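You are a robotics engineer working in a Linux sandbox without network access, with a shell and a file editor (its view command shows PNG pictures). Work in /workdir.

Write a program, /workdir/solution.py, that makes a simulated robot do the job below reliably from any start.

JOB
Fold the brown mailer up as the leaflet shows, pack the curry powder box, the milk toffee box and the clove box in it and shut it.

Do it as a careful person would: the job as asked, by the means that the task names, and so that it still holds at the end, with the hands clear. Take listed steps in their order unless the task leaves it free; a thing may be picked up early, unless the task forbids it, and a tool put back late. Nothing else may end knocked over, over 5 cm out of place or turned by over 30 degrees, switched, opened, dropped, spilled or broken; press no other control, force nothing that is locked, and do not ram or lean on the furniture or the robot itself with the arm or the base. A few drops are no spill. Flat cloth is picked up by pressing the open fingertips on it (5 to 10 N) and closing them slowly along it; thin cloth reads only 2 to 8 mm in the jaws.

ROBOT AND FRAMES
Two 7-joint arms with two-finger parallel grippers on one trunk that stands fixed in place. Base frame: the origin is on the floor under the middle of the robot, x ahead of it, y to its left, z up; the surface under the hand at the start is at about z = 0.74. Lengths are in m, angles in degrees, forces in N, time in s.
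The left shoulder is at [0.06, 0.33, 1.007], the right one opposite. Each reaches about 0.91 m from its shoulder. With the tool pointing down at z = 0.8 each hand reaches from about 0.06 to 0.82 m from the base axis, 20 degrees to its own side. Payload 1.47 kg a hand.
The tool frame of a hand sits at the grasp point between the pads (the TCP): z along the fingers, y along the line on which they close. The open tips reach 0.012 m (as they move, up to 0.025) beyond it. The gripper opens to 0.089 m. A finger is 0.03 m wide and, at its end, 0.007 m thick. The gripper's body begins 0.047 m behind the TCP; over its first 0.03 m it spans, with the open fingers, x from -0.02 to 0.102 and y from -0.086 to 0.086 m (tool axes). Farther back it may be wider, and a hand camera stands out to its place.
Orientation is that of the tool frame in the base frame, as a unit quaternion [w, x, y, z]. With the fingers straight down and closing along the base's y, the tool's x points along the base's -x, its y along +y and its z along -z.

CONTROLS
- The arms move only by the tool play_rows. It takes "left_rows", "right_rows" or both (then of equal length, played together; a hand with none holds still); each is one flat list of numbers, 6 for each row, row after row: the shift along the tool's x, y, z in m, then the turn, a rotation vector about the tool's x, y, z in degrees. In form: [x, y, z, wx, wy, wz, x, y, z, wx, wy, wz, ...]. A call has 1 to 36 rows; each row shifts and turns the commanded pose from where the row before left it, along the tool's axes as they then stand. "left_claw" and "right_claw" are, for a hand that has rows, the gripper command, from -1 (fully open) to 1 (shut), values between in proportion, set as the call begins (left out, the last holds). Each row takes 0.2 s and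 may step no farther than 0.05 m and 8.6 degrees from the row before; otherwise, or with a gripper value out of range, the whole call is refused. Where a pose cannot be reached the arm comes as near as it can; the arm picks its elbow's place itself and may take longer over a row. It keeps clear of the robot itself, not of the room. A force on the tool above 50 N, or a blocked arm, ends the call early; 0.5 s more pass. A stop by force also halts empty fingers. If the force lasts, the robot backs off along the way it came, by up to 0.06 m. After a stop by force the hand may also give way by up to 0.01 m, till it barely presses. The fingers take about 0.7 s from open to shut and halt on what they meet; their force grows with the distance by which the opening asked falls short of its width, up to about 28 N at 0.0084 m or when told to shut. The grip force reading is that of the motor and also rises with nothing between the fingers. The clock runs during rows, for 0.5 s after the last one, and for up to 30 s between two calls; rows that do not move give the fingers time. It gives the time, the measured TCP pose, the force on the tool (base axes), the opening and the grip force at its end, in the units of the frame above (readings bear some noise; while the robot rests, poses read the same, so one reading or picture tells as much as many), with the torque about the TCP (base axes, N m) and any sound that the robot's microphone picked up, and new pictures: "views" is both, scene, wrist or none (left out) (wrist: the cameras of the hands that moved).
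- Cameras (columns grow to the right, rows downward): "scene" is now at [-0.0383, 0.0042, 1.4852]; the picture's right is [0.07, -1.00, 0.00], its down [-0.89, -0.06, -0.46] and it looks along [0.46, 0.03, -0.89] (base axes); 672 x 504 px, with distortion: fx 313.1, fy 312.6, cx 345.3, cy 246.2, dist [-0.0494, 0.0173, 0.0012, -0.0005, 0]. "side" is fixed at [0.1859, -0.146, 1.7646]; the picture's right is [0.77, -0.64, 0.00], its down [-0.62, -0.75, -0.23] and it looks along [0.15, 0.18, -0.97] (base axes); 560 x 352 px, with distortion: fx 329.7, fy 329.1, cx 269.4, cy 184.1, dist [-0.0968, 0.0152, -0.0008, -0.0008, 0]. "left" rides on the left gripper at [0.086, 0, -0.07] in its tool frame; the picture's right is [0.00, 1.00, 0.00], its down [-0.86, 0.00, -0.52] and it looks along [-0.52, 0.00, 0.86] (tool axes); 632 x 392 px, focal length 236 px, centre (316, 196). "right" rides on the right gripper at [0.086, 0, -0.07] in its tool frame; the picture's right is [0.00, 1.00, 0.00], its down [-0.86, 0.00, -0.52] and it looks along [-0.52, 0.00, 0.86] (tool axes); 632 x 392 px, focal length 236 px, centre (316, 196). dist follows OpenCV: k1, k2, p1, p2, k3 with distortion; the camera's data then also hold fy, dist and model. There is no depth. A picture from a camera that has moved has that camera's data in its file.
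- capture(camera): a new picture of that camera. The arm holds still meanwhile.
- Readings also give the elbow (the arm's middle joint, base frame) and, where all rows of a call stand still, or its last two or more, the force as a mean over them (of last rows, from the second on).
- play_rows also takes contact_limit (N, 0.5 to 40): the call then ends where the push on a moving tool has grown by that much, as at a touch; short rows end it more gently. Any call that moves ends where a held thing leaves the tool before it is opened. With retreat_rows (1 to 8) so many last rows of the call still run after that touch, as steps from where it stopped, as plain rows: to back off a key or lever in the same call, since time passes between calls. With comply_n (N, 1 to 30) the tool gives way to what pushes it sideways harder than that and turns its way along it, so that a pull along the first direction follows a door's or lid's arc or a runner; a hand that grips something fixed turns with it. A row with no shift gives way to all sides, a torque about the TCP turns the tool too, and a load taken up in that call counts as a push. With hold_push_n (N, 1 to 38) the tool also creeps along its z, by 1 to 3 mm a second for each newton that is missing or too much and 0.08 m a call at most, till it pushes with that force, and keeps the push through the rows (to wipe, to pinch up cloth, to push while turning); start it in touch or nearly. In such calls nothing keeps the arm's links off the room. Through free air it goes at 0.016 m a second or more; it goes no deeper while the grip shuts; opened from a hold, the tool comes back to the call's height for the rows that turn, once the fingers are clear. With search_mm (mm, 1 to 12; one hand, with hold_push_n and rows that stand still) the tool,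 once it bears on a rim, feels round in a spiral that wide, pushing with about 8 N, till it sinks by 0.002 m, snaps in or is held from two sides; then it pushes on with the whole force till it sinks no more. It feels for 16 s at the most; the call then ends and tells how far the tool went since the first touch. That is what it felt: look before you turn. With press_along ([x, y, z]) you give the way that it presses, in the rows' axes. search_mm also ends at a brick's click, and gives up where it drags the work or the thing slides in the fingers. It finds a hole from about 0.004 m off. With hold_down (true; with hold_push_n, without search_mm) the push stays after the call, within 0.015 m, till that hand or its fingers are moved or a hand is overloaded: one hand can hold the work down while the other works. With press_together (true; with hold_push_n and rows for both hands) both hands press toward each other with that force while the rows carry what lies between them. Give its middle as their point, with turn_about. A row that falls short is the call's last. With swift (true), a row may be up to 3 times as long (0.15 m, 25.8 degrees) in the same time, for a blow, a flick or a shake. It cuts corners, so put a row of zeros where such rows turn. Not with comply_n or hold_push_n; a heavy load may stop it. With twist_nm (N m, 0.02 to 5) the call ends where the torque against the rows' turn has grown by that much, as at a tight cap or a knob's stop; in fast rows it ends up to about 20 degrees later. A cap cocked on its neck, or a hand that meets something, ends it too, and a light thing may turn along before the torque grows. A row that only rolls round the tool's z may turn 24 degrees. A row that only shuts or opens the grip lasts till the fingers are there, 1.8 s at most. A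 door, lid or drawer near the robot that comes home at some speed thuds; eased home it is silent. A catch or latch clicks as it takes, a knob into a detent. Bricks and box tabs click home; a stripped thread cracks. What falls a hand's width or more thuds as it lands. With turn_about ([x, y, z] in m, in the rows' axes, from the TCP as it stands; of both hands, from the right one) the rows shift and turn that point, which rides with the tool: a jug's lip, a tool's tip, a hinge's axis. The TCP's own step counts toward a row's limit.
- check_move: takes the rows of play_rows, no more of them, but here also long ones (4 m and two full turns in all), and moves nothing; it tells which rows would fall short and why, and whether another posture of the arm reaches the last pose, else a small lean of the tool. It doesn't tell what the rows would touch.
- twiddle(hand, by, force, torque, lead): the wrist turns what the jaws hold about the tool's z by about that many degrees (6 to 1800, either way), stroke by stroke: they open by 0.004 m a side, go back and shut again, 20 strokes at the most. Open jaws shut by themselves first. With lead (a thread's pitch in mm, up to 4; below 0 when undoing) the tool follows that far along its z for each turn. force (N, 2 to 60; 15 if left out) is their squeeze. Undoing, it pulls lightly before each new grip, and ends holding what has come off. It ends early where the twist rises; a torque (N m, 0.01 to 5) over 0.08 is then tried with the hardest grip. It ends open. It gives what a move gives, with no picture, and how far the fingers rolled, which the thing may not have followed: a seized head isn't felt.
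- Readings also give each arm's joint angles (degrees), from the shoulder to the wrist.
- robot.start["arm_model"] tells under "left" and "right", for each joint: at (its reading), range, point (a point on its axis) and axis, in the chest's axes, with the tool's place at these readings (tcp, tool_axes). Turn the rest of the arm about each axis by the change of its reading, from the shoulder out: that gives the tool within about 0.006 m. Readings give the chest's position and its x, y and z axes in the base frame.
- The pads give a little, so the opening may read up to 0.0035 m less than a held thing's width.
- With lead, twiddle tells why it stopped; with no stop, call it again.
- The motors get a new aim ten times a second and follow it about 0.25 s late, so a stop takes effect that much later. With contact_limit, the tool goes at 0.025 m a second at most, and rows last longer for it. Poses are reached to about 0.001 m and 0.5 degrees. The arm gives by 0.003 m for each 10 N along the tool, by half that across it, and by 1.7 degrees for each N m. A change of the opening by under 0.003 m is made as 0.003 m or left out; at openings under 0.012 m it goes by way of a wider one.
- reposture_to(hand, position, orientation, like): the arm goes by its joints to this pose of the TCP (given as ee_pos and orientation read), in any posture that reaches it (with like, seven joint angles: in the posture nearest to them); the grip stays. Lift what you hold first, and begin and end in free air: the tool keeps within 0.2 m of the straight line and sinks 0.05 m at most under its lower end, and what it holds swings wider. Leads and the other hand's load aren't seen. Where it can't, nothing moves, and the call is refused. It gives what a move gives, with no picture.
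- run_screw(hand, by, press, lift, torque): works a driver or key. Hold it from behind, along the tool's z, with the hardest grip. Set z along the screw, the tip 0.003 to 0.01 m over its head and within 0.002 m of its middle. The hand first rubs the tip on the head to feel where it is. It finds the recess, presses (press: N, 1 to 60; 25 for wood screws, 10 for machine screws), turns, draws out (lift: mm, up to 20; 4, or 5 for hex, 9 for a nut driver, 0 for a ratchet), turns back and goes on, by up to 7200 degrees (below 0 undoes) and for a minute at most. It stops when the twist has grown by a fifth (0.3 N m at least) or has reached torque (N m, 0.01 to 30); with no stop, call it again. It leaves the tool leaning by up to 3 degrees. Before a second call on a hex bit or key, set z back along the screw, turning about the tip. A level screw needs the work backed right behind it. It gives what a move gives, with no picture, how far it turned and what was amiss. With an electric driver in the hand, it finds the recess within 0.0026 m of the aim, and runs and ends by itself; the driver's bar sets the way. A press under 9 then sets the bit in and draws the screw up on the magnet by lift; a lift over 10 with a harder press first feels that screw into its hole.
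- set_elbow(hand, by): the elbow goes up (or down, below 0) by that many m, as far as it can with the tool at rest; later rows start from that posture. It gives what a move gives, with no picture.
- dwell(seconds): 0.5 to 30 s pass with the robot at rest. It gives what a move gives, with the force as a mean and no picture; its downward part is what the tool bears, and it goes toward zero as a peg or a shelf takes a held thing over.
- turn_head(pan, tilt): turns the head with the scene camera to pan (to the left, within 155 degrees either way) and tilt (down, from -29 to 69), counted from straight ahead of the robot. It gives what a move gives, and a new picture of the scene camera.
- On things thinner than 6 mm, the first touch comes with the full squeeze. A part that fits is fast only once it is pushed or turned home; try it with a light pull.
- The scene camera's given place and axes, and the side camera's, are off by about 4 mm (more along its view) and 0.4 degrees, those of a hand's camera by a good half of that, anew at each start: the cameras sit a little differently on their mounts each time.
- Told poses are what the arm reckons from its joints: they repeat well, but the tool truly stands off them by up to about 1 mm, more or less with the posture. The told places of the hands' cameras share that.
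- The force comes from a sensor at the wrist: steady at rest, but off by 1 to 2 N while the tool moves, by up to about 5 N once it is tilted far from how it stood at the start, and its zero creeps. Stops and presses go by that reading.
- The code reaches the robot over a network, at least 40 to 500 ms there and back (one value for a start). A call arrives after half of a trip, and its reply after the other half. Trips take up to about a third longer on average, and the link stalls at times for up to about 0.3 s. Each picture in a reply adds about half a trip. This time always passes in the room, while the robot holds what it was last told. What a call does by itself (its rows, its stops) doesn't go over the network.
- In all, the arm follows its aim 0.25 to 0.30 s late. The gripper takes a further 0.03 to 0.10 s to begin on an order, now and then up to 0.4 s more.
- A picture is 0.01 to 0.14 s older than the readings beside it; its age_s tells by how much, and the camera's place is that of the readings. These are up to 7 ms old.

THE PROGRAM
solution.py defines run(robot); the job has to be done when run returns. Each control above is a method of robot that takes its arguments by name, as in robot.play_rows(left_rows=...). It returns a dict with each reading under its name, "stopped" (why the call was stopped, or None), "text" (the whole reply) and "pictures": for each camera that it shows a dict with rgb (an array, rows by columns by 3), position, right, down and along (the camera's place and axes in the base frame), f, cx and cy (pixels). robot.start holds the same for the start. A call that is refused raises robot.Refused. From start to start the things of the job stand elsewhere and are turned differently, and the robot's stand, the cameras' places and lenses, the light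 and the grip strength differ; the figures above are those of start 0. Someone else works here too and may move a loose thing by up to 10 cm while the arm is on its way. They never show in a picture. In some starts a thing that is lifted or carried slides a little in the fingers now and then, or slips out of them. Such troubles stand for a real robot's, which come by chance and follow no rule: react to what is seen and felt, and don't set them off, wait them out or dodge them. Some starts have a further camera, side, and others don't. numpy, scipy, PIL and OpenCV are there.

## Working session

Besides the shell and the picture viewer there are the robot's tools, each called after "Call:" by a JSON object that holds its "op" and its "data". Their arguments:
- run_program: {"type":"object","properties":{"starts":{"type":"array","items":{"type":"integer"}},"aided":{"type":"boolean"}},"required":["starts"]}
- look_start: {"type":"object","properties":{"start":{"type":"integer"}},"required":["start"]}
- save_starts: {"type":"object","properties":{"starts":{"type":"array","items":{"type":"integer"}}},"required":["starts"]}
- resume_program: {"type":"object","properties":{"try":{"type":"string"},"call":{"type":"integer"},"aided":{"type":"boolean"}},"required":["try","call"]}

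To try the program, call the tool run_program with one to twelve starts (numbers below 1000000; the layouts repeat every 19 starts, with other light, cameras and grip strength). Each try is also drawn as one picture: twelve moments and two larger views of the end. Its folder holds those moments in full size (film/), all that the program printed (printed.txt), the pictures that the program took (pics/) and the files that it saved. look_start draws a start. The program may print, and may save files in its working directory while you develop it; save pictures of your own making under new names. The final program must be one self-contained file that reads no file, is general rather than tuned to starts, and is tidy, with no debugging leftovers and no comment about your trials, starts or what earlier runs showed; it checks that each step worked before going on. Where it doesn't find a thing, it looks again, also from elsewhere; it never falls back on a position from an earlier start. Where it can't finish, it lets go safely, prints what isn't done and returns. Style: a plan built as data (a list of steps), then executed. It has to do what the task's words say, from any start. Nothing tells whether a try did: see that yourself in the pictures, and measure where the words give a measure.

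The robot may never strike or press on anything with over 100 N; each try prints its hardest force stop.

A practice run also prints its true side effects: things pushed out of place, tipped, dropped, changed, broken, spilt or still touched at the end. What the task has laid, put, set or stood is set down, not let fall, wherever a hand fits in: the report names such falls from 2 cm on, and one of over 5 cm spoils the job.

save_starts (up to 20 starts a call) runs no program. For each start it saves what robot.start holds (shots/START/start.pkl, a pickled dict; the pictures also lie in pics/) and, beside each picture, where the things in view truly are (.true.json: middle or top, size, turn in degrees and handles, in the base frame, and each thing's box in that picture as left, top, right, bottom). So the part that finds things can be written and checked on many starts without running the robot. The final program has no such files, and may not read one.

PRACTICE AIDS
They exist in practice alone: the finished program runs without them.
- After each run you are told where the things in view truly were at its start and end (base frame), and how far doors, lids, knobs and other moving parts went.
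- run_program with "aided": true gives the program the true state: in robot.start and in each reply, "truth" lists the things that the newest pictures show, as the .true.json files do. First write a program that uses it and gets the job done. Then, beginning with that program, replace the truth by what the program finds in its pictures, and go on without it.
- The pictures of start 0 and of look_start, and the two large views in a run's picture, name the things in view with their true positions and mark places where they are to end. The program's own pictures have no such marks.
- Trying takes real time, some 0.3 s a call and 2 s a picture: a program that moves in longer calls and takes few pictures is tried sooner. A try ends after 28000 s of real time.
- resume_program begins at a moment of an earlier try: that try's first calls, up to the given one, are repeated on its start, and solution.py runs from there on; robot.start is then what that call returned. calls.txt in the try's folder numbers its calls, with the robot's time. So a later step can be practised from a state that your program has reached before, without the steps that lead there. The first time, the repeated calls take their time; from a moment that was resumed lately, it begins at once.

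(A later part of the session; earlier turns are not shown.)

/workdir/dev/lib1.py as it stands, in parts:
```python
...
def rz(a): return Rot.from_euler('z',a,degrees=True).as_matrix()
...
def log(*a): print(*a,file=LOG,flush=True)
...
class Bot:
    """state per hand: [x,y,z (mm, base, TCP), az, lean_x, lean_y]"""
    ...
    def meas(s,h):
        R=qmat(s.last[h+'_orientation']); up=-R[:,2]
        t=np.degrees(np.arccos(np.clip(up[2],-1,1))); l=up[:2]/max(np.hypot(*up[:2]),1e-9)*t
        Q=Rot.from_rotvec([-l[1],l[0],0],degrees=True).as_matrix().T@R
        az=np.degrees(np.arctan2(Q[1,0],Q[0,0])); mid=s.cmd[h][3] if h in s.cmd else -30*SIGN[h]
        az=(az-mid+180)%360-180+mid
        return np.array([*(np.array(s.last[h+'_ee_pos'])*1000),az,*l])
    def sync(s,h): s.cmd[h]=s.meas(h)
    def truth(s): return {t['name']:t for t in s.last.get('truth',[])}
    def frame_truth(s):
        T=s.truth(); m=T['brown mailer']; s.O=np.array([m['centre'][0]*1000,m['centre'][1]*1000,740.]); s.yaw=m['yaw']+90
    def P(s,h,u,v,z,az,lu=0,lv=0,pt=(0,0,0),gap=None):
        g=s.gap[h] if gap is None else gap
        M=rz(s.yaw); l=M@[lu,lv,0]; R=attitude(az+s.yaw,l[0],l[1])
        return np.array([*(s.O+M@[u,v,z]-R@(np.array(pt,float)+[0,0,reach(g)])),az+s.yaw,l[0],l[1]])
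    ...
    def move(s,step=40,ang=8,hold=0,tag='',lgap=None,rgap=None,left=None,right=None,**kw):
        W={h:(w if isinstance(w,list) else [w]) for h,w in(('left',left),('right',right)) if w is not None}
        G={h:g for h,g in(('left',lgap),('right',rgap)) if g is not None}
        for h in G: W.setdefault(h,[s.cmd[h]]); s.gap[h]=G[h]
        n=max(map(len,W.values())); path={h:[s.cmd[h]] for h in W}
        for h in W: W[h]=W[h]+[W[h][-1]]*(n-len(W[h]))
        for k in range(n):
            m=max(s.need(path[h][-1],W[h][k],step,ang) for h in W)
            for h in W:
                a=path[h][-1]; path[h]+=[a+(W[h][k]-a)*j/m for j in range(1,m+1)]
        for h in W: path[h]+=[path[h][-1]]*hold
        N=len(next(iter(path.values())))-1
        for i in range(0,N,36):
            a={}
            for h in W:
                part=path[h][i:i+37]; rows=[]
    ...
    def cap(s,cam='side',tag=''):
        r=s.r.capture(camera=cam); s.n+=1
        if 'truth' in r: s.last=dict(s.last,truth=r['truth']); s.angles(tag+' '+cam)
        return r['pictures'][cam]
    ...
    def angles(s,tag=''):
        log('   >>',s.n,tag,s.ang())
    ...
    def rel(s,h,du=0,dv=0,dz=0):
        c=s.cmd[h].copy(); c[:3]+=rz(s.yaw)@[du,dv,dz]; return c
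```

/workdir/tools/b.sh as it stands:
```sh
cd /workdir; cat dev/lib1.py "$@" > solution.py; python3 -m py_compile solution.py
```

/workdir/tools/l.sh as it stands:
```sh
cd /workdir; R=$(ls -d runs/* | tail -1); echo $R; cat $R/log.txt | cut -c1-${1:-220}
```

```bash
cd /workdir; cat > dev/fold.py <<'E'
def sd(a): return np.sin(np.radians(a))
def cd(a): return np.cos(np.radians(a))
class Side:
    """poses in the frame of one wall: x outward from the floor's middle, s along the hinge (to the left of outward)"""
    def __init__(s,b,h,az): s.b,s.h,s.az=b,h,az; s.M=rz(az)
    def __call__(s,x,y,z,lean=0,roll=0,yaw=0,pt=(0,0,0),gap=None):
        p=s.M@[x,y,z]; l=s.M@[lean,roll,0]
        return s.b.P(s.h,*p,s.az+yaw,l[0],l[1],pt=pt,gap=gap)
    def tip(s,pt=(0,0,0)): return s.M.T@s.b.tip(s.h,pt)
    def force(s): return s.M.T@s.b.force(s.h)
    def along(s,d): return s.b.along(s.h,s.M@np.array(d,float))
    def move(s,w,**k): return s.b.move(**{s.h:w},**k)

def hold(b,h,pose,N=25):
    b.move(**{h:pose(40)}); b.move(**{h:pose(13)})
    b.move(**{h:pose(-2)},step=3,contact_limit=3,tag='hold')
    b.move(**{h:b.cmd[h]},hold=6,hold_push_n=N,hold_down=True,press_along=b.along(h,[0,0,-1]))

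def pry(S,edge,y,N,h1=6):
    """A is at the tool's +y, which is the wall frame's -y"""
    b=S.b; A=(-15,23.5,0); B=(-15,-23.5,0); ya=y-23.5; yb=y+23.5
    S.move(S(edge+8,ya,30,yaw=-4,pt=A,gap=40),**{S.h[0]+'gap':40},hold=1)
    S.move(S(edge+8,ya,6,yaw=-4,pt=A))
    S.move(S(edge+8,ya,-4,yaw=-4,pt=A),step=3,contact_limit=2,tag='table')
    z0=S.tip(A)[2]+0.6
    S.move(S(edge+7,ya,z0,yaw=-4,pt=A))
    S.move(S(edge-8,ya,z0,yaw=-4,pt=A),step=2,contact_limit=2,tag='edge')
    k=dict(hold_push_n=N,press_along=S.along([-1,0,0]))
    S.move(b.cmd[S.h],hold=4,tag='press',**k)
    x=S.tip(A)[0]; r=np.degrees(np.arcsin((h1-0.5)/50))
    S.move(S(x,ya,z0+h1,roll=r,yaw=-4,pt=A),step=1,ang=1.5,tag='A up',**k)
    x=S.tip(A)[0]; zb=S.tip(B)[2]
    S.move([S(x,ya,z0+h1,roll=r,yaw=0,pt=A),S(x,yb,zb,roll=r,yaw=4,pt=B)],step=1,ang=1.3,tag='to B',**k)
    x=S.tip(B)[0]
    S.move([S(x,yb,zb+4,roll=0,yaw=4,pt=B),S(x,yb,zb+6,roll=0,yaw=0,pt=B)],step=1.5,ang=2,tag='level',**k)
    return S.tip((-15,0,0))
E
cat > dev/e7.py <<'E'
def run(robot):
    b=Bot(robot); b.frame_truth(); P=b.P
    L=lambda *a,**k:P('left',*a,**k); R=lambda *a,**k:P('right',*a,**k)
    b.move(left=L(0,100,220,-90),right=R(-100,-200,220,170),lgap=0,rgap=0)
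    b.move(left=L(22,10,100,90,32,10),right=R(-140,-40,80,170))
    hold(b,'left',lambda z:L(22,10,z,90,32,10))
    b.cap(); b.watch=['F']
    S=Side(b,'right',180); C=(-15,0,0); y=42
    x,_,z=pry(S,117,y,7)
    if S.force()[0]<2: return
    k=dict(hold_push_n=6,press_along=S.along([-1,0,0]))
    S.move(S(x-2,y,z+7,lean=15,pt=C),step=1.5,ang=3,tag='lean',**k)
    x,_,z=S.tip(C)
    k=dict(hold_push_n=5,press_along=S.along([-1,0,-.3]))
    S.move(S(x-4,y,z+7,lean=30,pt=C),step=1.5,ang=3,tag='lean',**k)
    def push(th,r=50): return S(56.5+r*cd(th)+1.5*sd(th),y,1.5+r*sd(th)-1.5*cd(th),lean=30,pt=C)
    S.move([push(30,54),push(40,52)],step=3,tag='40',hold=2)
    S.move([push(50),push(60)],step=4,tag='60',hold=2)
    last=60
    for th in(75,90,105,120,135):
        S.move([push(t) for t in range(last,th+1,5)],step=6,hold=2,tag=f'push{th}')
        last=th-40
        S.move([push(t) for t in range(th,last-1,-10)],step=8,hold=4)
    b.last=robot.dwell(seconds=10); b.angles()
    b.last=robot.dwell(seconds=30); b.angles()
    for th in range(95,140,5): S.move(push(th),hold=2,tag=f'again{th}')
E
sh tools/b.sh dev/fold.py dev/e7.py
```

```text
(no output)
```

Call:
{"op": "run_program", "data": {"starts": [9], "aided": true}}

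```text
start 9: the program ran to its end; ended at 127 s after 41 calls; force stops 0; side effects: mailer is still touched; mailer front is still touched; picture: runs/012_start9/film.png
truly, at the start (base frame, m): brown mailer middle [0.337, 0.163, 0.741], turned -98.0 degrees; curry powder box middle [0.524, -0.062, 0.75], turned 18.0 degrees; brown mailer inside top [0.341, 0.162, 0.743], turned -98.0 degrees; milk toffee box middle [0.406, -0.136, 0.749], turned 9.0 degrees; clove box middle [0.547, -0.166, 0.749], turned -154.0 degrees; brown mailer back wall middle [0.423, 0.151, 0.741], turned to -0.0 degrees (shut 90.0, open 0.0); brown mailer left back ear middle [0.438, 0.267, 0.741], turned to 0.0 degrees (shut 90.0, open 0.0); brown mailer lid middle [0.508, 0.139, 0.741], turned to -0.0 degrees (shut 90.0, open 0.0); brown mailer left lid wing middle [0.523, 0.245, 0.741], turned to 0.0 degrees (shut 90.0, open 0.0); brown mailer left outer wall middle [0.354, 0.288, 0.741], turned to -0.0 degrees (shut 90.0, open 0.0); brown mailer right inner wall middle [0.311, -0.029, 0.741], turned to 0.0 degrees (shut 90.0, open 0.0); brown mailer right back ear middle [0.406, 0.035, 0.741], turned to 0.0 degrees (shut 90.0, open 0.0); brown mailer right lid wing middle [0.494, 0.033, 0.741], turned to 0.0 degrees (shut 90.0, open 0.0); cup lid middle [0.485, -0.322, 0.746], turned 90.0 degrees; brown mailer right wall top middle [0.315, 0.004, 0.741], turned to 0.0 degrees (shut 90.0, open 0.0); brown mailer left wall top middle [0.358, 0.321, 0.741], turned to 0.0 degrees (shut 90.0, open 0.0)
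truly, at the end (base frame, m): brown mailer middle [0.343, 0.161, 0.741], turned -96.0 degrees; curry powder box middle [0.524, -0.062, 0.75], turned 18.0 degrees; brown mailer inside top [0.347, 0.161, 0.743], turned -96.0 degrees; milk toffee box middle [0.406, -0.136, 0.749], turned 9.0 degrees; clove box middle [0.547, -0.166, 0.749], turned -154.0 degrees; brown mailer front wall middle [0.307, 0.165, 0.764], turned to 130.9 degrees (shut 90.0, open 0.0); brown mailer back wall middle [0.43, 0.152, 0.742], turned to 0.1 degrees (shut 90.0, open 0.0); brown mailer right front ear middle [0.294, 0.049, 0.764], turned to 0.0 degrees (shut 90.0, open 0.0); brown mailer right outer wall middle [0.33, 0.036, 0.742], turned to 0.1 degrees (shut 90.0, open 0.0); brown mailer left back ear middle [0.441, 0.269, 0.742], turned to 0.0 degrees (shut 90.0, open 0.0); brown mailer left outer wall middle [0.356, 0.287, 0.742], turned to 0.1 degrees (shut 90.0, open 0.0); brown mailer left front ear middle [0.318, 0.282, 0.764], turned to 0.0 degrees (shut 90.0, open 0.0); brown mailer lid middle [0.515, 0.143, 0.742], turned to -0.1 degrees (shut 90.0, open 0.0); brown mailer right wall top middle [0.326, 0.002, 0.742], turned to -0.0 degrees (shut 90.0, open 0.0); brown mailer right back ear middle [0.416, 0.036, 0.742], turned to 0.0 degrees (shut 90.0, open 0.0); brown mailer left wall top middle [0.36, 0.321, 0.742], turned to -0.0 degrees (shut 90.0, open 0.0)
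truly, parts that move: brown mailer back wall turns from 90 (shut) to 0 (open) degrees: -0 at the start, -0 to 0.1 on the way, 0.1 at the end; brown mailer left back ear turns from 90 (shut) to 0 (open) degrees: 0 at the start, 0 to 0 on the way, 0 at the end; brown mailer lid turns from 90 (shut) to 0 (open) degrees: -0 at the start, -0.1 to -0 on the way, -0.1 at the end; brown mailer left lid wing turns from 90 (shut) to 0 (open) degrees: 0 at the start, 0 to 0 on the way, -0 at the end; brown mailer left outer wall turns from 90 (shut) to 0 (open) degrees: -0 at the start, -0 to 0.2 on the way, 0.1 at the end; brown mailer right inner wall turns from 90 (shut) to 0 (open) degrees: 0 at the start, 0 to 0 on the way, 0 at the end; brown mailer right back ear turns from 90 (shut) to 0 (open) degrees: 0 at the start, 0 to 0 on the way, 0 at the end; brown mailer right lid wing turns from 90 (shut) to 0 (open) degrees: 0 at the start, 0 to 0 on the way, 0 at the end
```

```bash
sh /workdir/tools/l.sh 200 | sed 's/(l [^)]*)//' | tail -n +9
```

```text
8   r tip[-142.2  -41.9   28.8] F[ 0.3 -0.4 -0.1] gap39.9    F=0 | [0 0 1] 0 0
9   r tip[-142.6  -42.1    5.4] F[ 0.2 -0.5  0.1]    F=0 | [0 0 1] 0 0
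10 table  r tip[-142.5  -42.3   -0.6] F[-0.3 -0.7  0. ]  TOUCH  F=0 | [0 0 1] 0 0
11   r tip[-140.1  -40.9   -0.3] F[-0.1 -0.6  0.1]    F=0 | [0 0 1] 0 0
12 edge  r tip[-134.4  -40.7   -0.4] F[-0.6 -0.6 -0.3]  TOUCH  F=0 | [0 0 1] 0 0
13 press  r tip[-132.2  -41.1    0.1] F[-4.9 -1.1  0.5]    F=0 | [ 2 -1  1] 1 0
14 A up  r tip[-131.3  -40.8    2.8] F[-6.6 -1.  -1.2]    F=5 | [ 3 -1  1] 1 0
15 to B  r tip[-128.4  -44.     2.1] F[-5.9 -2.3 -0.5]    F=4 | [4 0 1] 1 0
16 level  r tip[-126.8  -42.9    5.3] F[-6.4 -2.8 -1.9]    F=9 | [4 0 1] 2 0
17 lean  r tip[-123.1  -41.5    8.6] F[-7.7 -2.9 -2.1]    F=15 | [5 0 1] 2 0
18 lean  r tip[-117.3  -40.1   13.5] F[-6.4 -1.9 -1.9]    F=24 | [6 0 1] 2 0
19 40  r tip[-109.6  -41.2   27.2] F[-6.  -1.2 -0.6]    F=38 | [ 6 -1  1] 2 0
20 60  r tip[-93.5 -41.7  37.4] F[-4.5  0.2 -0.4]    F=57 | [ 6 -1  1] 2 0
21 push75  r tip[-81.9 -41.4  43.2] F[-4.7 -0.2  0.5]    F=70 | [ 6 -1  1] 2 0
22   r tip[-106.   -43.    21.8] F[-0.3 -0.6 -0.6] ERR[ 5 -2  0 -1  0  0] J[ 86  23  -4 122 -44  44 -55]    F=39 | [ 6 -1  1] 2 0
23 push90  r tip[-67.3 -41.8  45.8] F[-3.6  0.2 -0. ] ERR[4 0 2 0 0 0] J[ 82  20  -5 123 -44  43 -60]    F=86 | [ 6 -1  1] 2 0
24   r tip[-98.1 -42.4  31.9] F[-0.2 -0.6 -0.3] ERR[ 4 -1  0 -1  0  0] J[ 84  22  -3 122 -44  44 -56]    F=50 | [ 6 -1  1] 2 0
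25 push105  r tip[-53.8 -41.9  44.9] F[-3.7 -0.1  1.4] ERR[ 4 -1  2 -1  0  0] J[ 80  20  -5 122 -45  43 -61]    F=101 | [ 6 -1  1] 2 0
26   r tip[-86.8 -42.7  39.1] F[-0.6 -1.  -0.8] ERR[ 5 -1  0 -1  0  0] J[ 84  21  -5 123 -43  44 -58]    F=64 | [ 6 -1  1] 2 0
27 push120  r tip[-41.9 -41.6  41. ] F[-2.6  0.9  2.4] ERR[ 4  0  3 -1  0  0] J[ 80  21  -7 122 -45  41 -62]    F=115 | [ 6 -1  1] 2 0
28   r tip[-74.9 -43.   43.9] F[-1.1 -1.1 -0.6] ERR[ 4 -2  1 -1  0  0] J[ 83  20  -5 123 -44  44 -59]    F=78 | [ 6 -1  1] 2 0
29 push135  r tip[-30.  -41.9  33. ] F[-2.   1.   2.6] ERR[ 5 -1  2 -1  0  0] J[ 79  22  -7 122 -46  40 -62]    F=131 | [ 6 -1  1] 2 0
30   r tip[-61.8 -42.8  44.9] F[-1.1 -1.4  0.8] ERR[ 5 -1  1 -1  0  0] J[ 81  20  -4 122 -44  43 -60]    F=92 | [ 6 -1  1] 2 0
   >> 30  F=92 | [ 6 -1  1] 2 0
   >> 30  F=92 | [ 6 -1  1] 2 0
31 again95  r tip[-61.7 -42.9  44.8] F[-1.4 -0.9  0.8] ERR[ 5 -2  1 -1  0  0] J[ 81  20  -4 122 -44  43 -60]    F=92 | [ 6 -1  1] 2 0
32 again100  r tip[-57.4 -42.9  44.8] F[-1.6 -0.8  0.1] ERR[ 5 -2  1 -1  0  0] J[ 80  20  -5 122 -44  43 -61]    F=97 | [ 6 -1  1] 2 0
33 again105  r tip[-53.3 -43.1  43.9] F[-2.  -0.   0.5] ERR[ 4 -2  1 -1  0  0] J[ 80  20  -5 123 -45  43 -61]    F=102 | [ 6 -1  1] 2 0
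34 again110  r tip[-49.7 -42.9  42.7] F[-1.4 -0.7  1.7] ERR[ 4 -2  1 -1  0  0] J[ 80  21  -5 122 -45  42 -61]    F=106 | [ 6 -1  1] 2 0
35 again115  r tip[-45.2 -43.   41.1] F[-2.2  0.2  0.9] ERR[ 4 -2  1  0  0  0] J[ 79  21  -5 122 -45  42 -61]    F=112 | [ 6 -1  1] 2 0
36 again120  r tip[-41.2 -42.7  39.6] F[-2.  -0.7  1.6] ERR[ 4 -1  1 -1  0  0] J[ 79  21  -5 122 -45  41 -61]    F=116 | [ 6 -1  1] 2 0
37 again125  r tip[-37.5 -43.1  37.4] F[-1.8  0.2  2. ] ERR[ 4 -2  1 -1  0  0] J[ 81  22  -8 122 -45  40 -62]    F=121 | [ 6 -1  1] 2 0
38 again130  r tip[-34.2 -43.   35.1] F[-1.2 -0.9  2.3] ERR[ 4 -2  2 -1  0  0] J[ 81  22  -8 122 -45  40 -62]    F=126 | [ 6 -1  1] 2 0
39 again135  r tip[-30.4 -42.8  32.4] F[-2.2 -0.4  2.2] ERR[ 4 -1  2 -1  0  0] J[ 80  23  -9 122 -45  39 -62]    F=131 | [ 6 -1  1] 2 0
```

```bash
cd /workdir; python3 - <<'E'
s=open('dev/lib1.py').read()
s=s.replace("""        for h in G: W.setdefault(h,[s.cmd[h]]); s.gap[h]=G[h]
""","""        for h in G: W.setdefault(h,[s.cmd[h]]); s.gap[h]=G[h]
        for h in W:
            e=s.meas(h)-s.cmd[h]
            if np.linalg.norm(e[:3])>1.8 and not any(w is s.cmd[h] for w in W[h]): s.sync(h)
""")
open('dev/lib1.py','w').write(s)
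s=open('dev/e7.py').read()
s=s[:s.index("    last=60")]+'''    def rel(th):
        S.move([push(t,52) for t in range(th,int(th*.45)-1,-10)]+[push(int(th*.45),75)],step=8,hold=4,tag='free')
        f=b.truth()['brown mailer front wall']['now']
        b.last=robot.dwell(seconds=5); log('   rest',f,b.truth()['brown mailer front wall']['now'])
        S.move([push(f-22,75),push(f-22,52)],step=8)
        return int(f-20)
    last=rel(60)
    for th in(90,120,140,160,170):
        S.move([push(t,50 if th<150 else 35) for t in range(last,th,5)]+[push(th,50 if th<150 else 35)],step=6,hold=2,tag=f'push{th}')
        if th==140: b.last=robot.dwell(seconds=10); log('  held',b.force('right'))
        last=rel(th)
    b.last=robot.dwell(seconds=30); b.angles()
'''
s=s.replace("L(22,10,100,90,32,10)","L(35,10,100,90,40,10)").replace("L(22,10,z,90,32,10)","L(35,10,z,90,40,10)").replace("90,40,10))","90,40,10),30)",1) if 0 else s.replace("L(22,10,100,90,32,10)","L(32,10,100,90,40,10)").replace("L(22,10,z,90,32,10))","L(32,10,z,90,40,10),30)")
open('dev/e7.py','w').write(s)
E
sh tools/b.sh dev/fold.py dev/e7.py
```

```text
(no output)
```

Call:
{"op": "run_program", "data": {"starts": [9], "aided": true}}

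```text
start 9: the program ran to its end; ended at 171 s after 45 calls; force stops 0; side effects: mailer is still touched; mailer front is still touched; picture: runs/013_start9/film.png
truly, at the start (base frame, m): brown mailer middle [0.337, 0.163, 0.741], turned -98.0 degrees; curry powder box middle [0.524, -0.062, 0.75], turned 18.0 degrees; brown mailer inside top [0.341, 0.162, 0.743], turned -98.0 degrees; milk toffee box middle [0.406, -0.136, 0.749], turned 9.0 degrees; clove box middle [0.547, -0.166, 0.749], turned -154.0 degrees; brown mailer back wall middle [0.423, 0.151, 0.741], turned to -0.0 degrees (shut 90.0, open 0.0); brown mailer left back ear middle [0.438, 0.267, 0.741], turned to 0.0 degrees (shut 90.0, open 0.0); brown mailer lid middle [0.508, 0.139, 0.741], turned to -0.0 degrees (shut 90.0, open 0.0); brown mailer left lid wing middle [0.523, 0.245, 0.741], turned to 0.0 degrees (shut 90.0, open 0.0); brown mailer left outer wall middle [0.354, 0.288, 0.741], turned to -0.0 degrees (shut 90.0, open 0.0); brown mailer right inner wall middle [0.311, -0.029, 0.741], turned to 0.0 degrees (shut 90.0, open 0.0); brown mailer right back ear middle [0.406, 0.035, 0.741], turned to 0.0 degrees (shut 90.0, open 0.0); brown mailer right lid wing middle [0.494, 0.033, 0.741], turned to 0.0 degrees (shut 90.0, open 0.0); cup lid middle [0.485, -0.322, 0.746], turned 90.0 degrees; brown mailer right wall top middle [0.315, 0.004, 0.741], turned to 0.0 degrees (shut 90.0, open 0.0); brown mailer left wall top middle [0.358, 0.321, 0.741], turned to 0.0 degrees (shut 90.0, open 0.0)
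truly, at the end (base frame, m): brown mailer middle [0.35, 0.158, 0.741], turned -93.0 degrees; curry powder box middle [0.524, -0.062, 0.75], turned 18.0 degrees; brown mailer inside top [0.354, 0.158, 0.743], turned -93.0 degrees; milk toffee box middle [0.406, -0.136, 0.749], turned 9.0 degrees; clove box middle [0.547, -0.166, 0.749], turned -154.0 degrees; brown mailer front wall middle [0.3, 0.161, 0.771], turned to 102.6 degrees (shut 90.0, open 0.0); brown mailer back wall middle [0.437, 0.154, 0.742], turned to 0.4 degrees (shut 90.0, open 0.0); brown mailer right front ear middle [0.289, 0.044, 0.771], turned to -10.6 degrees (shut 90.0, open 0.0); brown mailer left back ear middle [0.441, 0.271, 0.742], turned to 1.2 degrees (shut 90.0, open 0.0); brown mailer left outer wall middle [0.356, 0.285, 0.742], turned to 0.8 degrees (shut 90.0, open 0.0); brown mailer lid middle [0.522, 0.149, 0.742], turned to -0.6 degrees (shut 90.0, open 0.0); brown mailer right outer wall middle [0.343, 0.032, 0.742], turned to 0.8 degrees (shut 90.0, open 0.0); brown mailer right back ear middle [0.429, 0.037, 0.742], turned to 0.6 degrees (shut 90.0, open 0.0); brown mailer left front ear middle [0.301, 0.278, 0.771], turned to -10.6 degrees (shut 90.0, open 0.0); brown mailer left wall top middle [0.358, 0.318, 0.742], turned to 0.0 degrees (shut 90.0, open 0.0); brown mailer right wall top middle [0.341, -0.002, 0.742], turned to -0.3 degrees (shut 90.0, open 0.0)
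truly, parts that move: brown mailer back wall turns from 90 (shut) to 0 (open) degrees: -0 at the start, -0 to 0.5 on the way, 0.4 at the end; brown mailer left back ear turns from 90 (shut) to 0 (open) degrees: 0 at the start, 0 to 1.3 on the way, 1.2 at the end; brown mailer lid turns from 90 (shut) to 0 (open) degrees: -0 at the start, -0.7 to -0 on the way, -0.6 at the end; brown mailer left lid wing turns from 90 (shut) to 0 (open) degrees: 0 at the start, 0 to 0 on the way, -0 at the end; brown mailer left outer wall turns from 90 (shut) to 0 (open) degrees: -0 at the start, -0 to 0.8 on the way, 0.8 at the end; brown mailer right inner wall turns from 90 (shut) to 0 (open) degrees: 0 at the start, 0 to 0 on the way, 0 at the end; brown mailer right back ear turns from 90 (shut) to 0 (open) degrees: 0 at the start, 0 to 0.6 on the way, 0.6 at the end; brown mailer right lid wing turns from 90 (shut) to 0 (open) degrees: 0 at the start, 0 to 0 on the way, 0 at the end
```

```bash
sh /workdir/tools/l.sh 200 | sed 's/(l [^)]*)//' | tail -n +16
```

```text
15 to B  r tip[-130.6  -44.3    2.1] F[-6.1 -2.2 -0.9]    F=5 | [ 2 -1  1] 1 0
16 level  r tip[-128.9  -41.9    5.2] F[-6.4 -1.6 -2. ]    F=9 | [ 2 -2  1] 1 0
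17 lean  r tip[-125.3  -41.6    8.3] F[-6.6 -2.8 -2.7]    F=15 | [ 3 -2  2] 1 0
18 lean  r tip[-119.5  -41.    12. ] F[-6.6 -1.7 -2.1]    F=22 | [ 4 -1  2] 2 0
19 40  r tip[-109.4  -41.7   27.9] F[-6.3 -1.2 -0.4]    F=40 | [ 4 -1  1] 2 0
20 60  r tip[-94.1 -41.4  38.4] F[-4.5 -0.7 -0.2]    F=58 | [ 4 -1  1] 2 0
21 free  r tip[-117.   -42.8   20.6] F[-0.5 -0.2  0.2] ERR[20 -4 -6  0  0  0] J[ 86  23  -3 122 -44  44 -54]   {'right hand out of reach, approached as far as the
   rest 30.0 30.0
22   r tip[-116.9  -43.1   20.7] F[-0.1 -0.2 -0.2] ERR[ 4 -2 21  0  0  0] J[ 86  23  -3 122 -43  45 -54]   {'right hand out of reach, approached as far as the arm
23 push90  r tip[-74.1 -40.3  45.2] F[-4.1 -1.2  1.2] ERR[-3  2  1  0  0  0] J[ 81  20  -4 122 -43  44 -61]    F=81 | [ 4 -1  1] 2 0
24 free  r tip[-110.1  -43.4   26.3] F[ 0.1 -0.7 -0.1] ERR[ 17  -4 -15   0   0   0] J[ 84  23  -2 122 -44  45 -55]   {'right hand out of reach, approached as far 
   rest 40.6 40.6
25   r tip[-111.   -43.6   26.4] F[ 0.4 -0.6  0.1] ERR[ 8 -3 17  0  0  0] J[ 84  23  -2 122 -44  45 -55]   {'right hand out of reach, approached as far as the arm
26 push120  r tip[-46.6 -40.6  39.8] F[-2.6  0.   2.9]    F=113 | [ 4 -1  1] 2 0
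27 free  r tip[-97.9 -43.2  37.6] F[ 0.1 -0.6 -0.4] ERR[ 17  -3 -16   0   0   0] J[ 84  21  -3 122 -43  45 -58]   {'right hand out of reach, approached as far as 
   rest 58.3 58.3
28   r tip[-97.9 -42.4  37.6] F[ 0.  -0.8  0.2] ERR[14 -2 14  0  0  0] J[ 84  21  -3 122 -43  45 -58]   {'right hand out of reach, approached as far as the arm ca
29 push140  r tip[-32.  -41.6  29.1] F[-1.9  0.6  3.3]    F=134 | [ 4 -1  1] 2 0
  held [-1.78162636  0.74933804  2.94      ]
30 free  r tip[-94.7 -42.7  48.1] F[-0.2 -0.8  0.1] ERR[ 10  -2 -12   0   0   0] J[ 84  20  -4 123 -42  46 -59]   {'right hand out of reach, approached as far as 
   rest 79.4 79.4
31   r tip[-94.4 -42.7  48. ] F[-0.5 -0.7  0. ] ERR[ 4 -1 11  0  0  0] J[ 84  20  -4 123 -42  46 -59]   {'right hand out of reach, approached as far as the arm ca
32 push160  r tip[-38.3 -39.6  14.8] F[-5.8 -3.3 13.3] ERR[-1  3  7  0 -1  0] J[ 80  25  -7 121 -48  39 -59]    F=142 | [ 4 -1  1] 2 0
33 free  r tip[-30.3 -44.4  21.4] F[-1.8 -0.3  1.8]  stopped in row 7 (right hand): the held thing left the tool; the commanded pose is now the measured one  F=13
   rest 137.5 137.2
34   r tip[-47.7 -41.7  41.3] F[-1.1 -0.7  0.6]    F=105 | [ 9 -3  1] 3 0
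35 push170  r tip[-35.9 -37.6  10.3] F[-4.7 -1.5 15.9] ERR[ 0  4  8  0 -1  0] J[ 68  26   6 120 -54  42 -55]    F=143 | [ 9 -3  1] 3 0
36 free  r tip[-30.  -45.5  16.5] F[-2.5 -1.1  2.6]  stopped in row 8 (right hand): the held thing left the tool; the commanded pose is now the measured one  F=13
   rest 139.4 139.2
37   r tip[-46.6 -41.6  39.6] F[-1.1 -0.8  0. ]    F=102 | [14 -3  1] 5 0
   >> 37  F=102 lBE=1 lFE=-11 rFE=-11 | [14 -3  1] 5 0
```

```bash
cd /workdir; cat dev/lib1.py; echo ------; cat dev/fold.py; echo ------; cat dev/e7.py; cat tools/b.sh tools/l.sh; ls runs
```

```text
import numpy as np, cv2, pickle
np.set_printoptions(suppress=True,linewidth=200)
from scipy.spatial.transform import Rotation as Rot

def rz(a): return Rot.from_euler('z',a,degrees=True).as_matrix()
def qmat(q): return Rot.from_quat([q[1],q[2],q[3],q[0]]).as_matrix()
FLIP=np.diag([1.,-1,-1])
def attitude(az,lu,lv): return Rot.from_rotvec([-lv,lu,0],degrees=True).as_matrix()@rz(az)@FLIP
def reach(g): return 25.6-55+np.sqrt(55**2-(g/2-9)**2)
def claw_of(g): return float(np.clip(np.interp(g,[0,17.5,44.5,88.9],[1,.6,0,-1]),-1,1))
SIGN={'left':1,'right':-1}
LOG=open('log.txt','w')
def log(*a): print(*a,file=LOG,flush=True)
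SHORT={'back wall':'B','front wall':'F','lid':'Lid','tuck flap':'T'}
def short(n):
    n=n.replace('brown mailer ','')
    if n in SHORT: return SHORT[n]
    w=n.split(); return w[0][0]+{'back ear':'BE','front ear':'FE','outer wall':'O','inner wall':'I','wall top':'Top','lid wing':'W'}[' '.join(w[1:])]

class Bot:
    """state per hand: [x,y,z (mm, base, TCP), az, lean_x, lean_y]"""
    def __init__(s,robot):
        s.r=robot; s.last=robot.start; s.cmd={}; s.gap={}; s.O=np.array([0,0,740.]); s.yaw=0.; s.n=0; s.watch=None
        for h in SIGN: s.sync(h); s.gap[h]=s.last[h+'_finger_gap']*1000
    def meas(s,h):
        R=qmat(s.last[h+'_orientation']); up=-R[:,2]
        t=np.degrees(np.arccos(np.clip(up[2],-1,1))); l=up[:2]/max(np.hypot(*up[:2]),1e-9)*t
        Q=Rot.from_rotvec([-l[1],l[0],0],degrees=True).as_matrix().T@R
        az=np.degrees(np.arctan2(Q[1,0],Q[0,0])); mid=s.cmd[h][3] if h in s.cmd else -30*SIGN[h]
        az=(az-mid+180)%360-180+mid
        return np.array([*(np.array(s.last[h+'_ee_pos'])*1000),az,*l])
    def sync(s,h): s.cmd[h]=s.meas(h)
    def truth(s): return {t['name']:t for t in s.last.get('truth',[])}
    def frame_truth(s):
        T=s.truth(); m=T['brown mailer']; s.O=np.array([m['centre'][0]*1000,m['centre'][1]*1000,740.]); s.yaw=m['yaw']+90
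    def P(s,h,u,v,z,az,lu=0,lv=0,pt=(0,0,0),gap=None):
        g=s.gap[h] if gap is None else gap
        M=rz(s.yaw); l=M@[lu,lv,0]; R=attitude(az+s.yaw,l[0],l[1])
        return np.array([*(s.O+M@[u,v,z]-R@(np.array(pt,float)+[0,0,reach(g)])),az+s.yaw,l[0],l[1]])
    def tip(s,h,pt=(0,0,0)):
        m=s.meas(h); R=attitude(*m[3:])
        return rz(-s.yaw)@(m[:3]+R@(np.array(pt,float)+[0,0,reach(s.last[h+'_finger_gap']*1000)])-s.O)
    def force(s,h): return rz(-s.yaw)@np.array(s.last.get(h+'_mean force',s.last[h+'_contact_force']))
    def need(s,a,b,step,ang):
        d=np.degrees(Rot.from_matrix(attitude(*a[3:]).T@attitude(*b[3:])).magnitude())
        d=max(d,np.linalg.norm(b[3:]-a[3:]))
        return max(1,int(np.ceil(max(np.linalg.norm(b[:3]-a[:3])/step,d/ang)-1e-6)))
    def move(s,step=40,ang=8,hold=0,tag='',lgap=None,rgap=None,left=None,right=None,**kw):
        W={h:(w if isinstance(w,list) else [w]) for h,w in(('left',left),('right',right)) if w is not None}
        G={h:g for h,g in(('left',lgap),('right',rgap)) if g is not None}
        for h in G: W.setdefault(h,[s.cmd[h]]); s.gap[h]=G[h]
        for h in W:
            e=s.meas(h)-s.cmd[h]
            if np.linalg.norm(e[:3])>1.8 and not any(w is s.cmd[h] for w in W[h]): s.sync(h)
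        n=max(map(len,W.values())); path={h:[s.cmd[h]] for h in W}
        for h in W: W[h]=W[h]+[W[h][-1]]*(n-len(W[h]))
        for k in range(n):
            m=max(s.need(path[h][-1],W[h][k],step,ang) for h in W)
            for h in W:
                a=path[h][-1]; path[h]+=[a+(W[h][k]-a)*j/m for j in range(1,m+1)]
        for h in W: path[h]+=[path[h][-1]]*hold
        N=len(next(iter(path.values())))-1
        for i in range(0,N,36):
            a={}
            for h in W:
                part=path[h][i:i+37]; rows=[]
                for p,q in zip(part,part[1:]):
                    R=attitude(*p[3:]); rows+=list(R.T@(q[:3]-p[:3])/1000)+list(Rot.from_matrix(R.T@attitude(*q[3:])).as_rotvec(degrees=True))
                a[h+'_rows']=[float(x) for x in rows]; s.cmd[h]=part[-1]
                if h in G and i==0: a[h+'_claw']=claw_of(G[h])
            s.last=s.r.play_rows(**a,**kw); s.n+=1
            if s.last['stopped']:
                for h in W: s.sync(h)
                break
        txt=''
        for h in W:
            e=s.meas(h)-s.cmd[h]
            txt+=f" {h[0]} tip{np.round(s.tip(h),1)} F{np.round(s.force(h),1)}"
            if 'hold_push_n' in kw and not kw.get('hold_down'): s.sync(h)
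            elif 'hold_push_n' in kw: s.sync(h)
            elif np.linalg.norm(e[:3])>3.5 or np.linalg.norm(e[3:])>1.5: txt+=f" ERR{np.round(e).astype(int)} J{np.round(s.last[h+'_joint angles']).astype(int)}"
            if h in G: txt+=f" gap{s.last[h+'_finger_gap']*1000:.1f}"
        for h in SIGN:
            if h not in W and np.linalg.norm(s.force(h))>1.8: txt+=f" ({h[0]} {np.round(s.tip(h),1)} F{np.round(s.force(h),1)})"
        st=s.last['stopped']
        extra={k:v for k,v in s.last.items() if k not in s.r.start and 'mean' not in k and 'allow' not in k and not k.startswith('stop') and 'still' not in k}
        log(s.n,tag,txt,('TOUCH' if 'as much as' in st else st[:110]) if st else '',extra if extra else '',s.ang(s.watch) if s.watch else '')
        return st
    def cap(s,cam='side',tag=''):
        r=s.r.capture(camera=cam); s.n+=1
        if 'truth' in r: s.last=dict(s.last,truth=r['truth']); s.angles(tag+' '+cam)
        return r['pictures'][cam]
    def ang(s,only=None):
        T=s.truth(); m=T.get('brown mailer')
        return ' '.join(f"{short(n)}={t['now']+0:.0f}" for n,t in sorted(T.items()) if 'now' in t and 'mailer' in n and (short(n) in only if only else abs(t['now'])>1))+(' | %s %d %d'%(np.round(rz(-s.yaw)@(np.array(m['centre'])*1000-s.O)).astype(int),m['yaw']+90-round(s.yaw),m['tilt']) if m else '')
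    def angles(s,tag=''):
        log('   >>',s.n,tag,s.ang())
    def along(s,h,d): return [float(x) for x in attitude(*s.cmd[h][3:]).T@rz(s.yaw)@np.array(d,float)/np.linalg.norm(d)]
    def rel(s,h,du=0,dv=0,dz=0):
        c=s.cmd[h].copy(); c[:3]+=rz(s.yaw)@[du,dv,dz]; return c
------
def sd(a): return np.sin(np.radians(a))
def cd(a): return np.cos(np.radians(a))
class Side:
    """poses in the frame of one wall: x outward from the floor's middle, s along the hinge (to the left of outward)"""
    def __init__(s,b,h,az): s.b,s.h,s.az=b,h,az; s.M=rz(az)
    def __call__(s,x,y,z,lean=0,roll=0,yaw=0,pt=(0,0,0),gap=None):
        p=s.M@[x,y,z]; l=s.M@[lean,roll,0]
        return s.b.P(s.h,*p,s.az+yaw,l[0],l[1],pt=pt,gap=gap)
    def tip(s,pt=(0,0,0)): return s.M.T@s.b.tip(s.h,pt)
    def force(s): return s.M.T@s.b.force(s.h)
    def along(s,d): return s.b.along(s.h,s.M@np.array(d,float))
    def move(s,w,**k): return s.b.move(**{s.h:w},**k)

def hold(b,h,pose,N=25):
    b.move(**{h:pose(40)}); b.move(**{h:pose(13)})
    b.move(**{h:pose(-2)},step=3,contact_limit=3,tag='hold')
    b.move(**{h:b.cmd[h]},hold=6,hold_push_n=N,hold_down=True,press_along=b.along(h,[0,0,-1]))

def pry(S,edge,y,N,h1=6):
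    """A is at the tool's +y, which is the wall frame's -y"""
    b=S.b; A=(-15,23.5,0); B=(-15,-23.5,0); ya=y-23.5; yb=y+23.5
    S.move(S(edge+8,ya,30,yaw=-4,pt=A,gap=40),**{S.h[0]+'gap':40},hold=1)
    S.move(S(edge+8,ya,6,yaw=-4,pt=A))
    S.move(S(edge+8,ya,-4,yaw=-4,pt=A),step=3,contact_limit=2,tag='table')
    z0=S.tip(A)[2]+0.6
    S.move(S(edge+7,ya,z0,yaw=-4,pt=A))
    S.move(S(edge-8,ya,z0,yaw=-4,pt=A),step=2,contact_limit=2,tag='edge')
    k=dict(hold_push_n=N,press_along=S.along([-1,0,0]))
    S.move(b.cmd[S.h],hold=4,tag='press',**k)
    x=S.tip(A)[0]; r=np.degrees(np.arcsin((h1-0.5)/50))
    S.move(S(x,ya,z0+h1,roll=r,yaw=-4,pt=A),step=1,ang=1.5,tag='A up',**k)
    x=S.tip(A)[0]; zb=S.tip(B)[2]
    S.move([S(x,ya,z0+h1,roll=r,yaw=0,pt=A),S(x,yb,zb,roll=r,yaw=4,pt=B)],step=1,ang=1.3,tag='to B',**k)
    x=S.tip(B)[0]
    S.move([S(x,yb,zb+4,roll=0,yaw=4,pt=B),S(x,yb,zb+6,roll=0,yaw=0,pt=B)],step=1.5,ang=2,tag='level',**k)
    return S.tip((-15,0,0))
------
def run(robot):
    b=Bot(robot); b.frame_truth(); P=b.P
    L=lambda *a,**k:P('left',*a,**k); R=lambda *a,**k:P('right',*a,**k)
    b.move(left=L(0,100,220,-90),right=R(-100,-200,220,170),lgap=0,rgap=0)
    b.move(left=L(32,10,100,90,40,10),right=R(-140,-40,80,170))
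    hold(b,'left',lambda z:L(32,10,z,90,40,10),30)
    b.cap(); b.watch=['F']
    S=Side(b,'right',180); C=(-15,0,0); y=42
    x,_,z=pry(S,117,y,7)
    if S.force()[0]<2: return
    k=dict(hold_push_n=6,press_along=S.along([-1,0,0]))
    S.move(S(x-2,y,z+7,lean=15,pt=C),step=1.5,ang=3,tag='lean',**k)
    x,_,z=S.tip(C)
    k=dict(hold_push_n=5,press_along=S.along([-1,0,-.3]))
    S.move(S(x-4,y,z+7,lean=30,pt=C),step=1.5,ang=3,tag='lean',**k)
    def push(th,r=50): return S(56.5+r*cd(th)+1.5*sd(th),y,1.5+r*sd(th)-1.5*cd(th),lean=30,pt=C)
    S.move([push(30,54),push(40,52)],step=3,tag='40',hold=2)
    S.move([push(50),push(60)],step=4,tag='60',hold=2)
    def rel(th):
        S.move([push(t,52) for t in range(th,int(th*.45)-1,-10)]+[push(int(th*.45),75)],step=8,hold=4,tag='free')
        f=b.truth()['brown mailer front wall']['now']
        b.last=robot.dwell(seconds=5); log('   rest',f,b.truth()['brown mailer front wall']['now'])
        S.move([push(f-22,75),push(f-22,52)],step=8)
        return int(f-20)
    last=rel(60)
    for th in(90,120,140,160,170):
        S.move([push(t,50 if th<150 else 35) for t in range(last,th,5)]+[push(th,50 if th<150 else 35)],step=6,hold=2,tag=f'push{th}')
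        if th==140: b.last=robot.dwell(seconds=10); log('  held',b.force('right'))
        last=rel(th)
    b.last=robot.dwell(seconds=30); b.angles()
cd /workdir; cat dev/lib1.py "$@" > solution.py; python3 -m py_compile solution.py
cd /workdir; R=$(ls -d runs/* | tail -1); echo $R; cat $R/log.txt | cut -c1-${1:-220}
002_start9
003_start9
004_start9
005_start9
006_start9
007_start9
008_start9
009_start9
010_start9
011_start9
012_start9
013_start9
```

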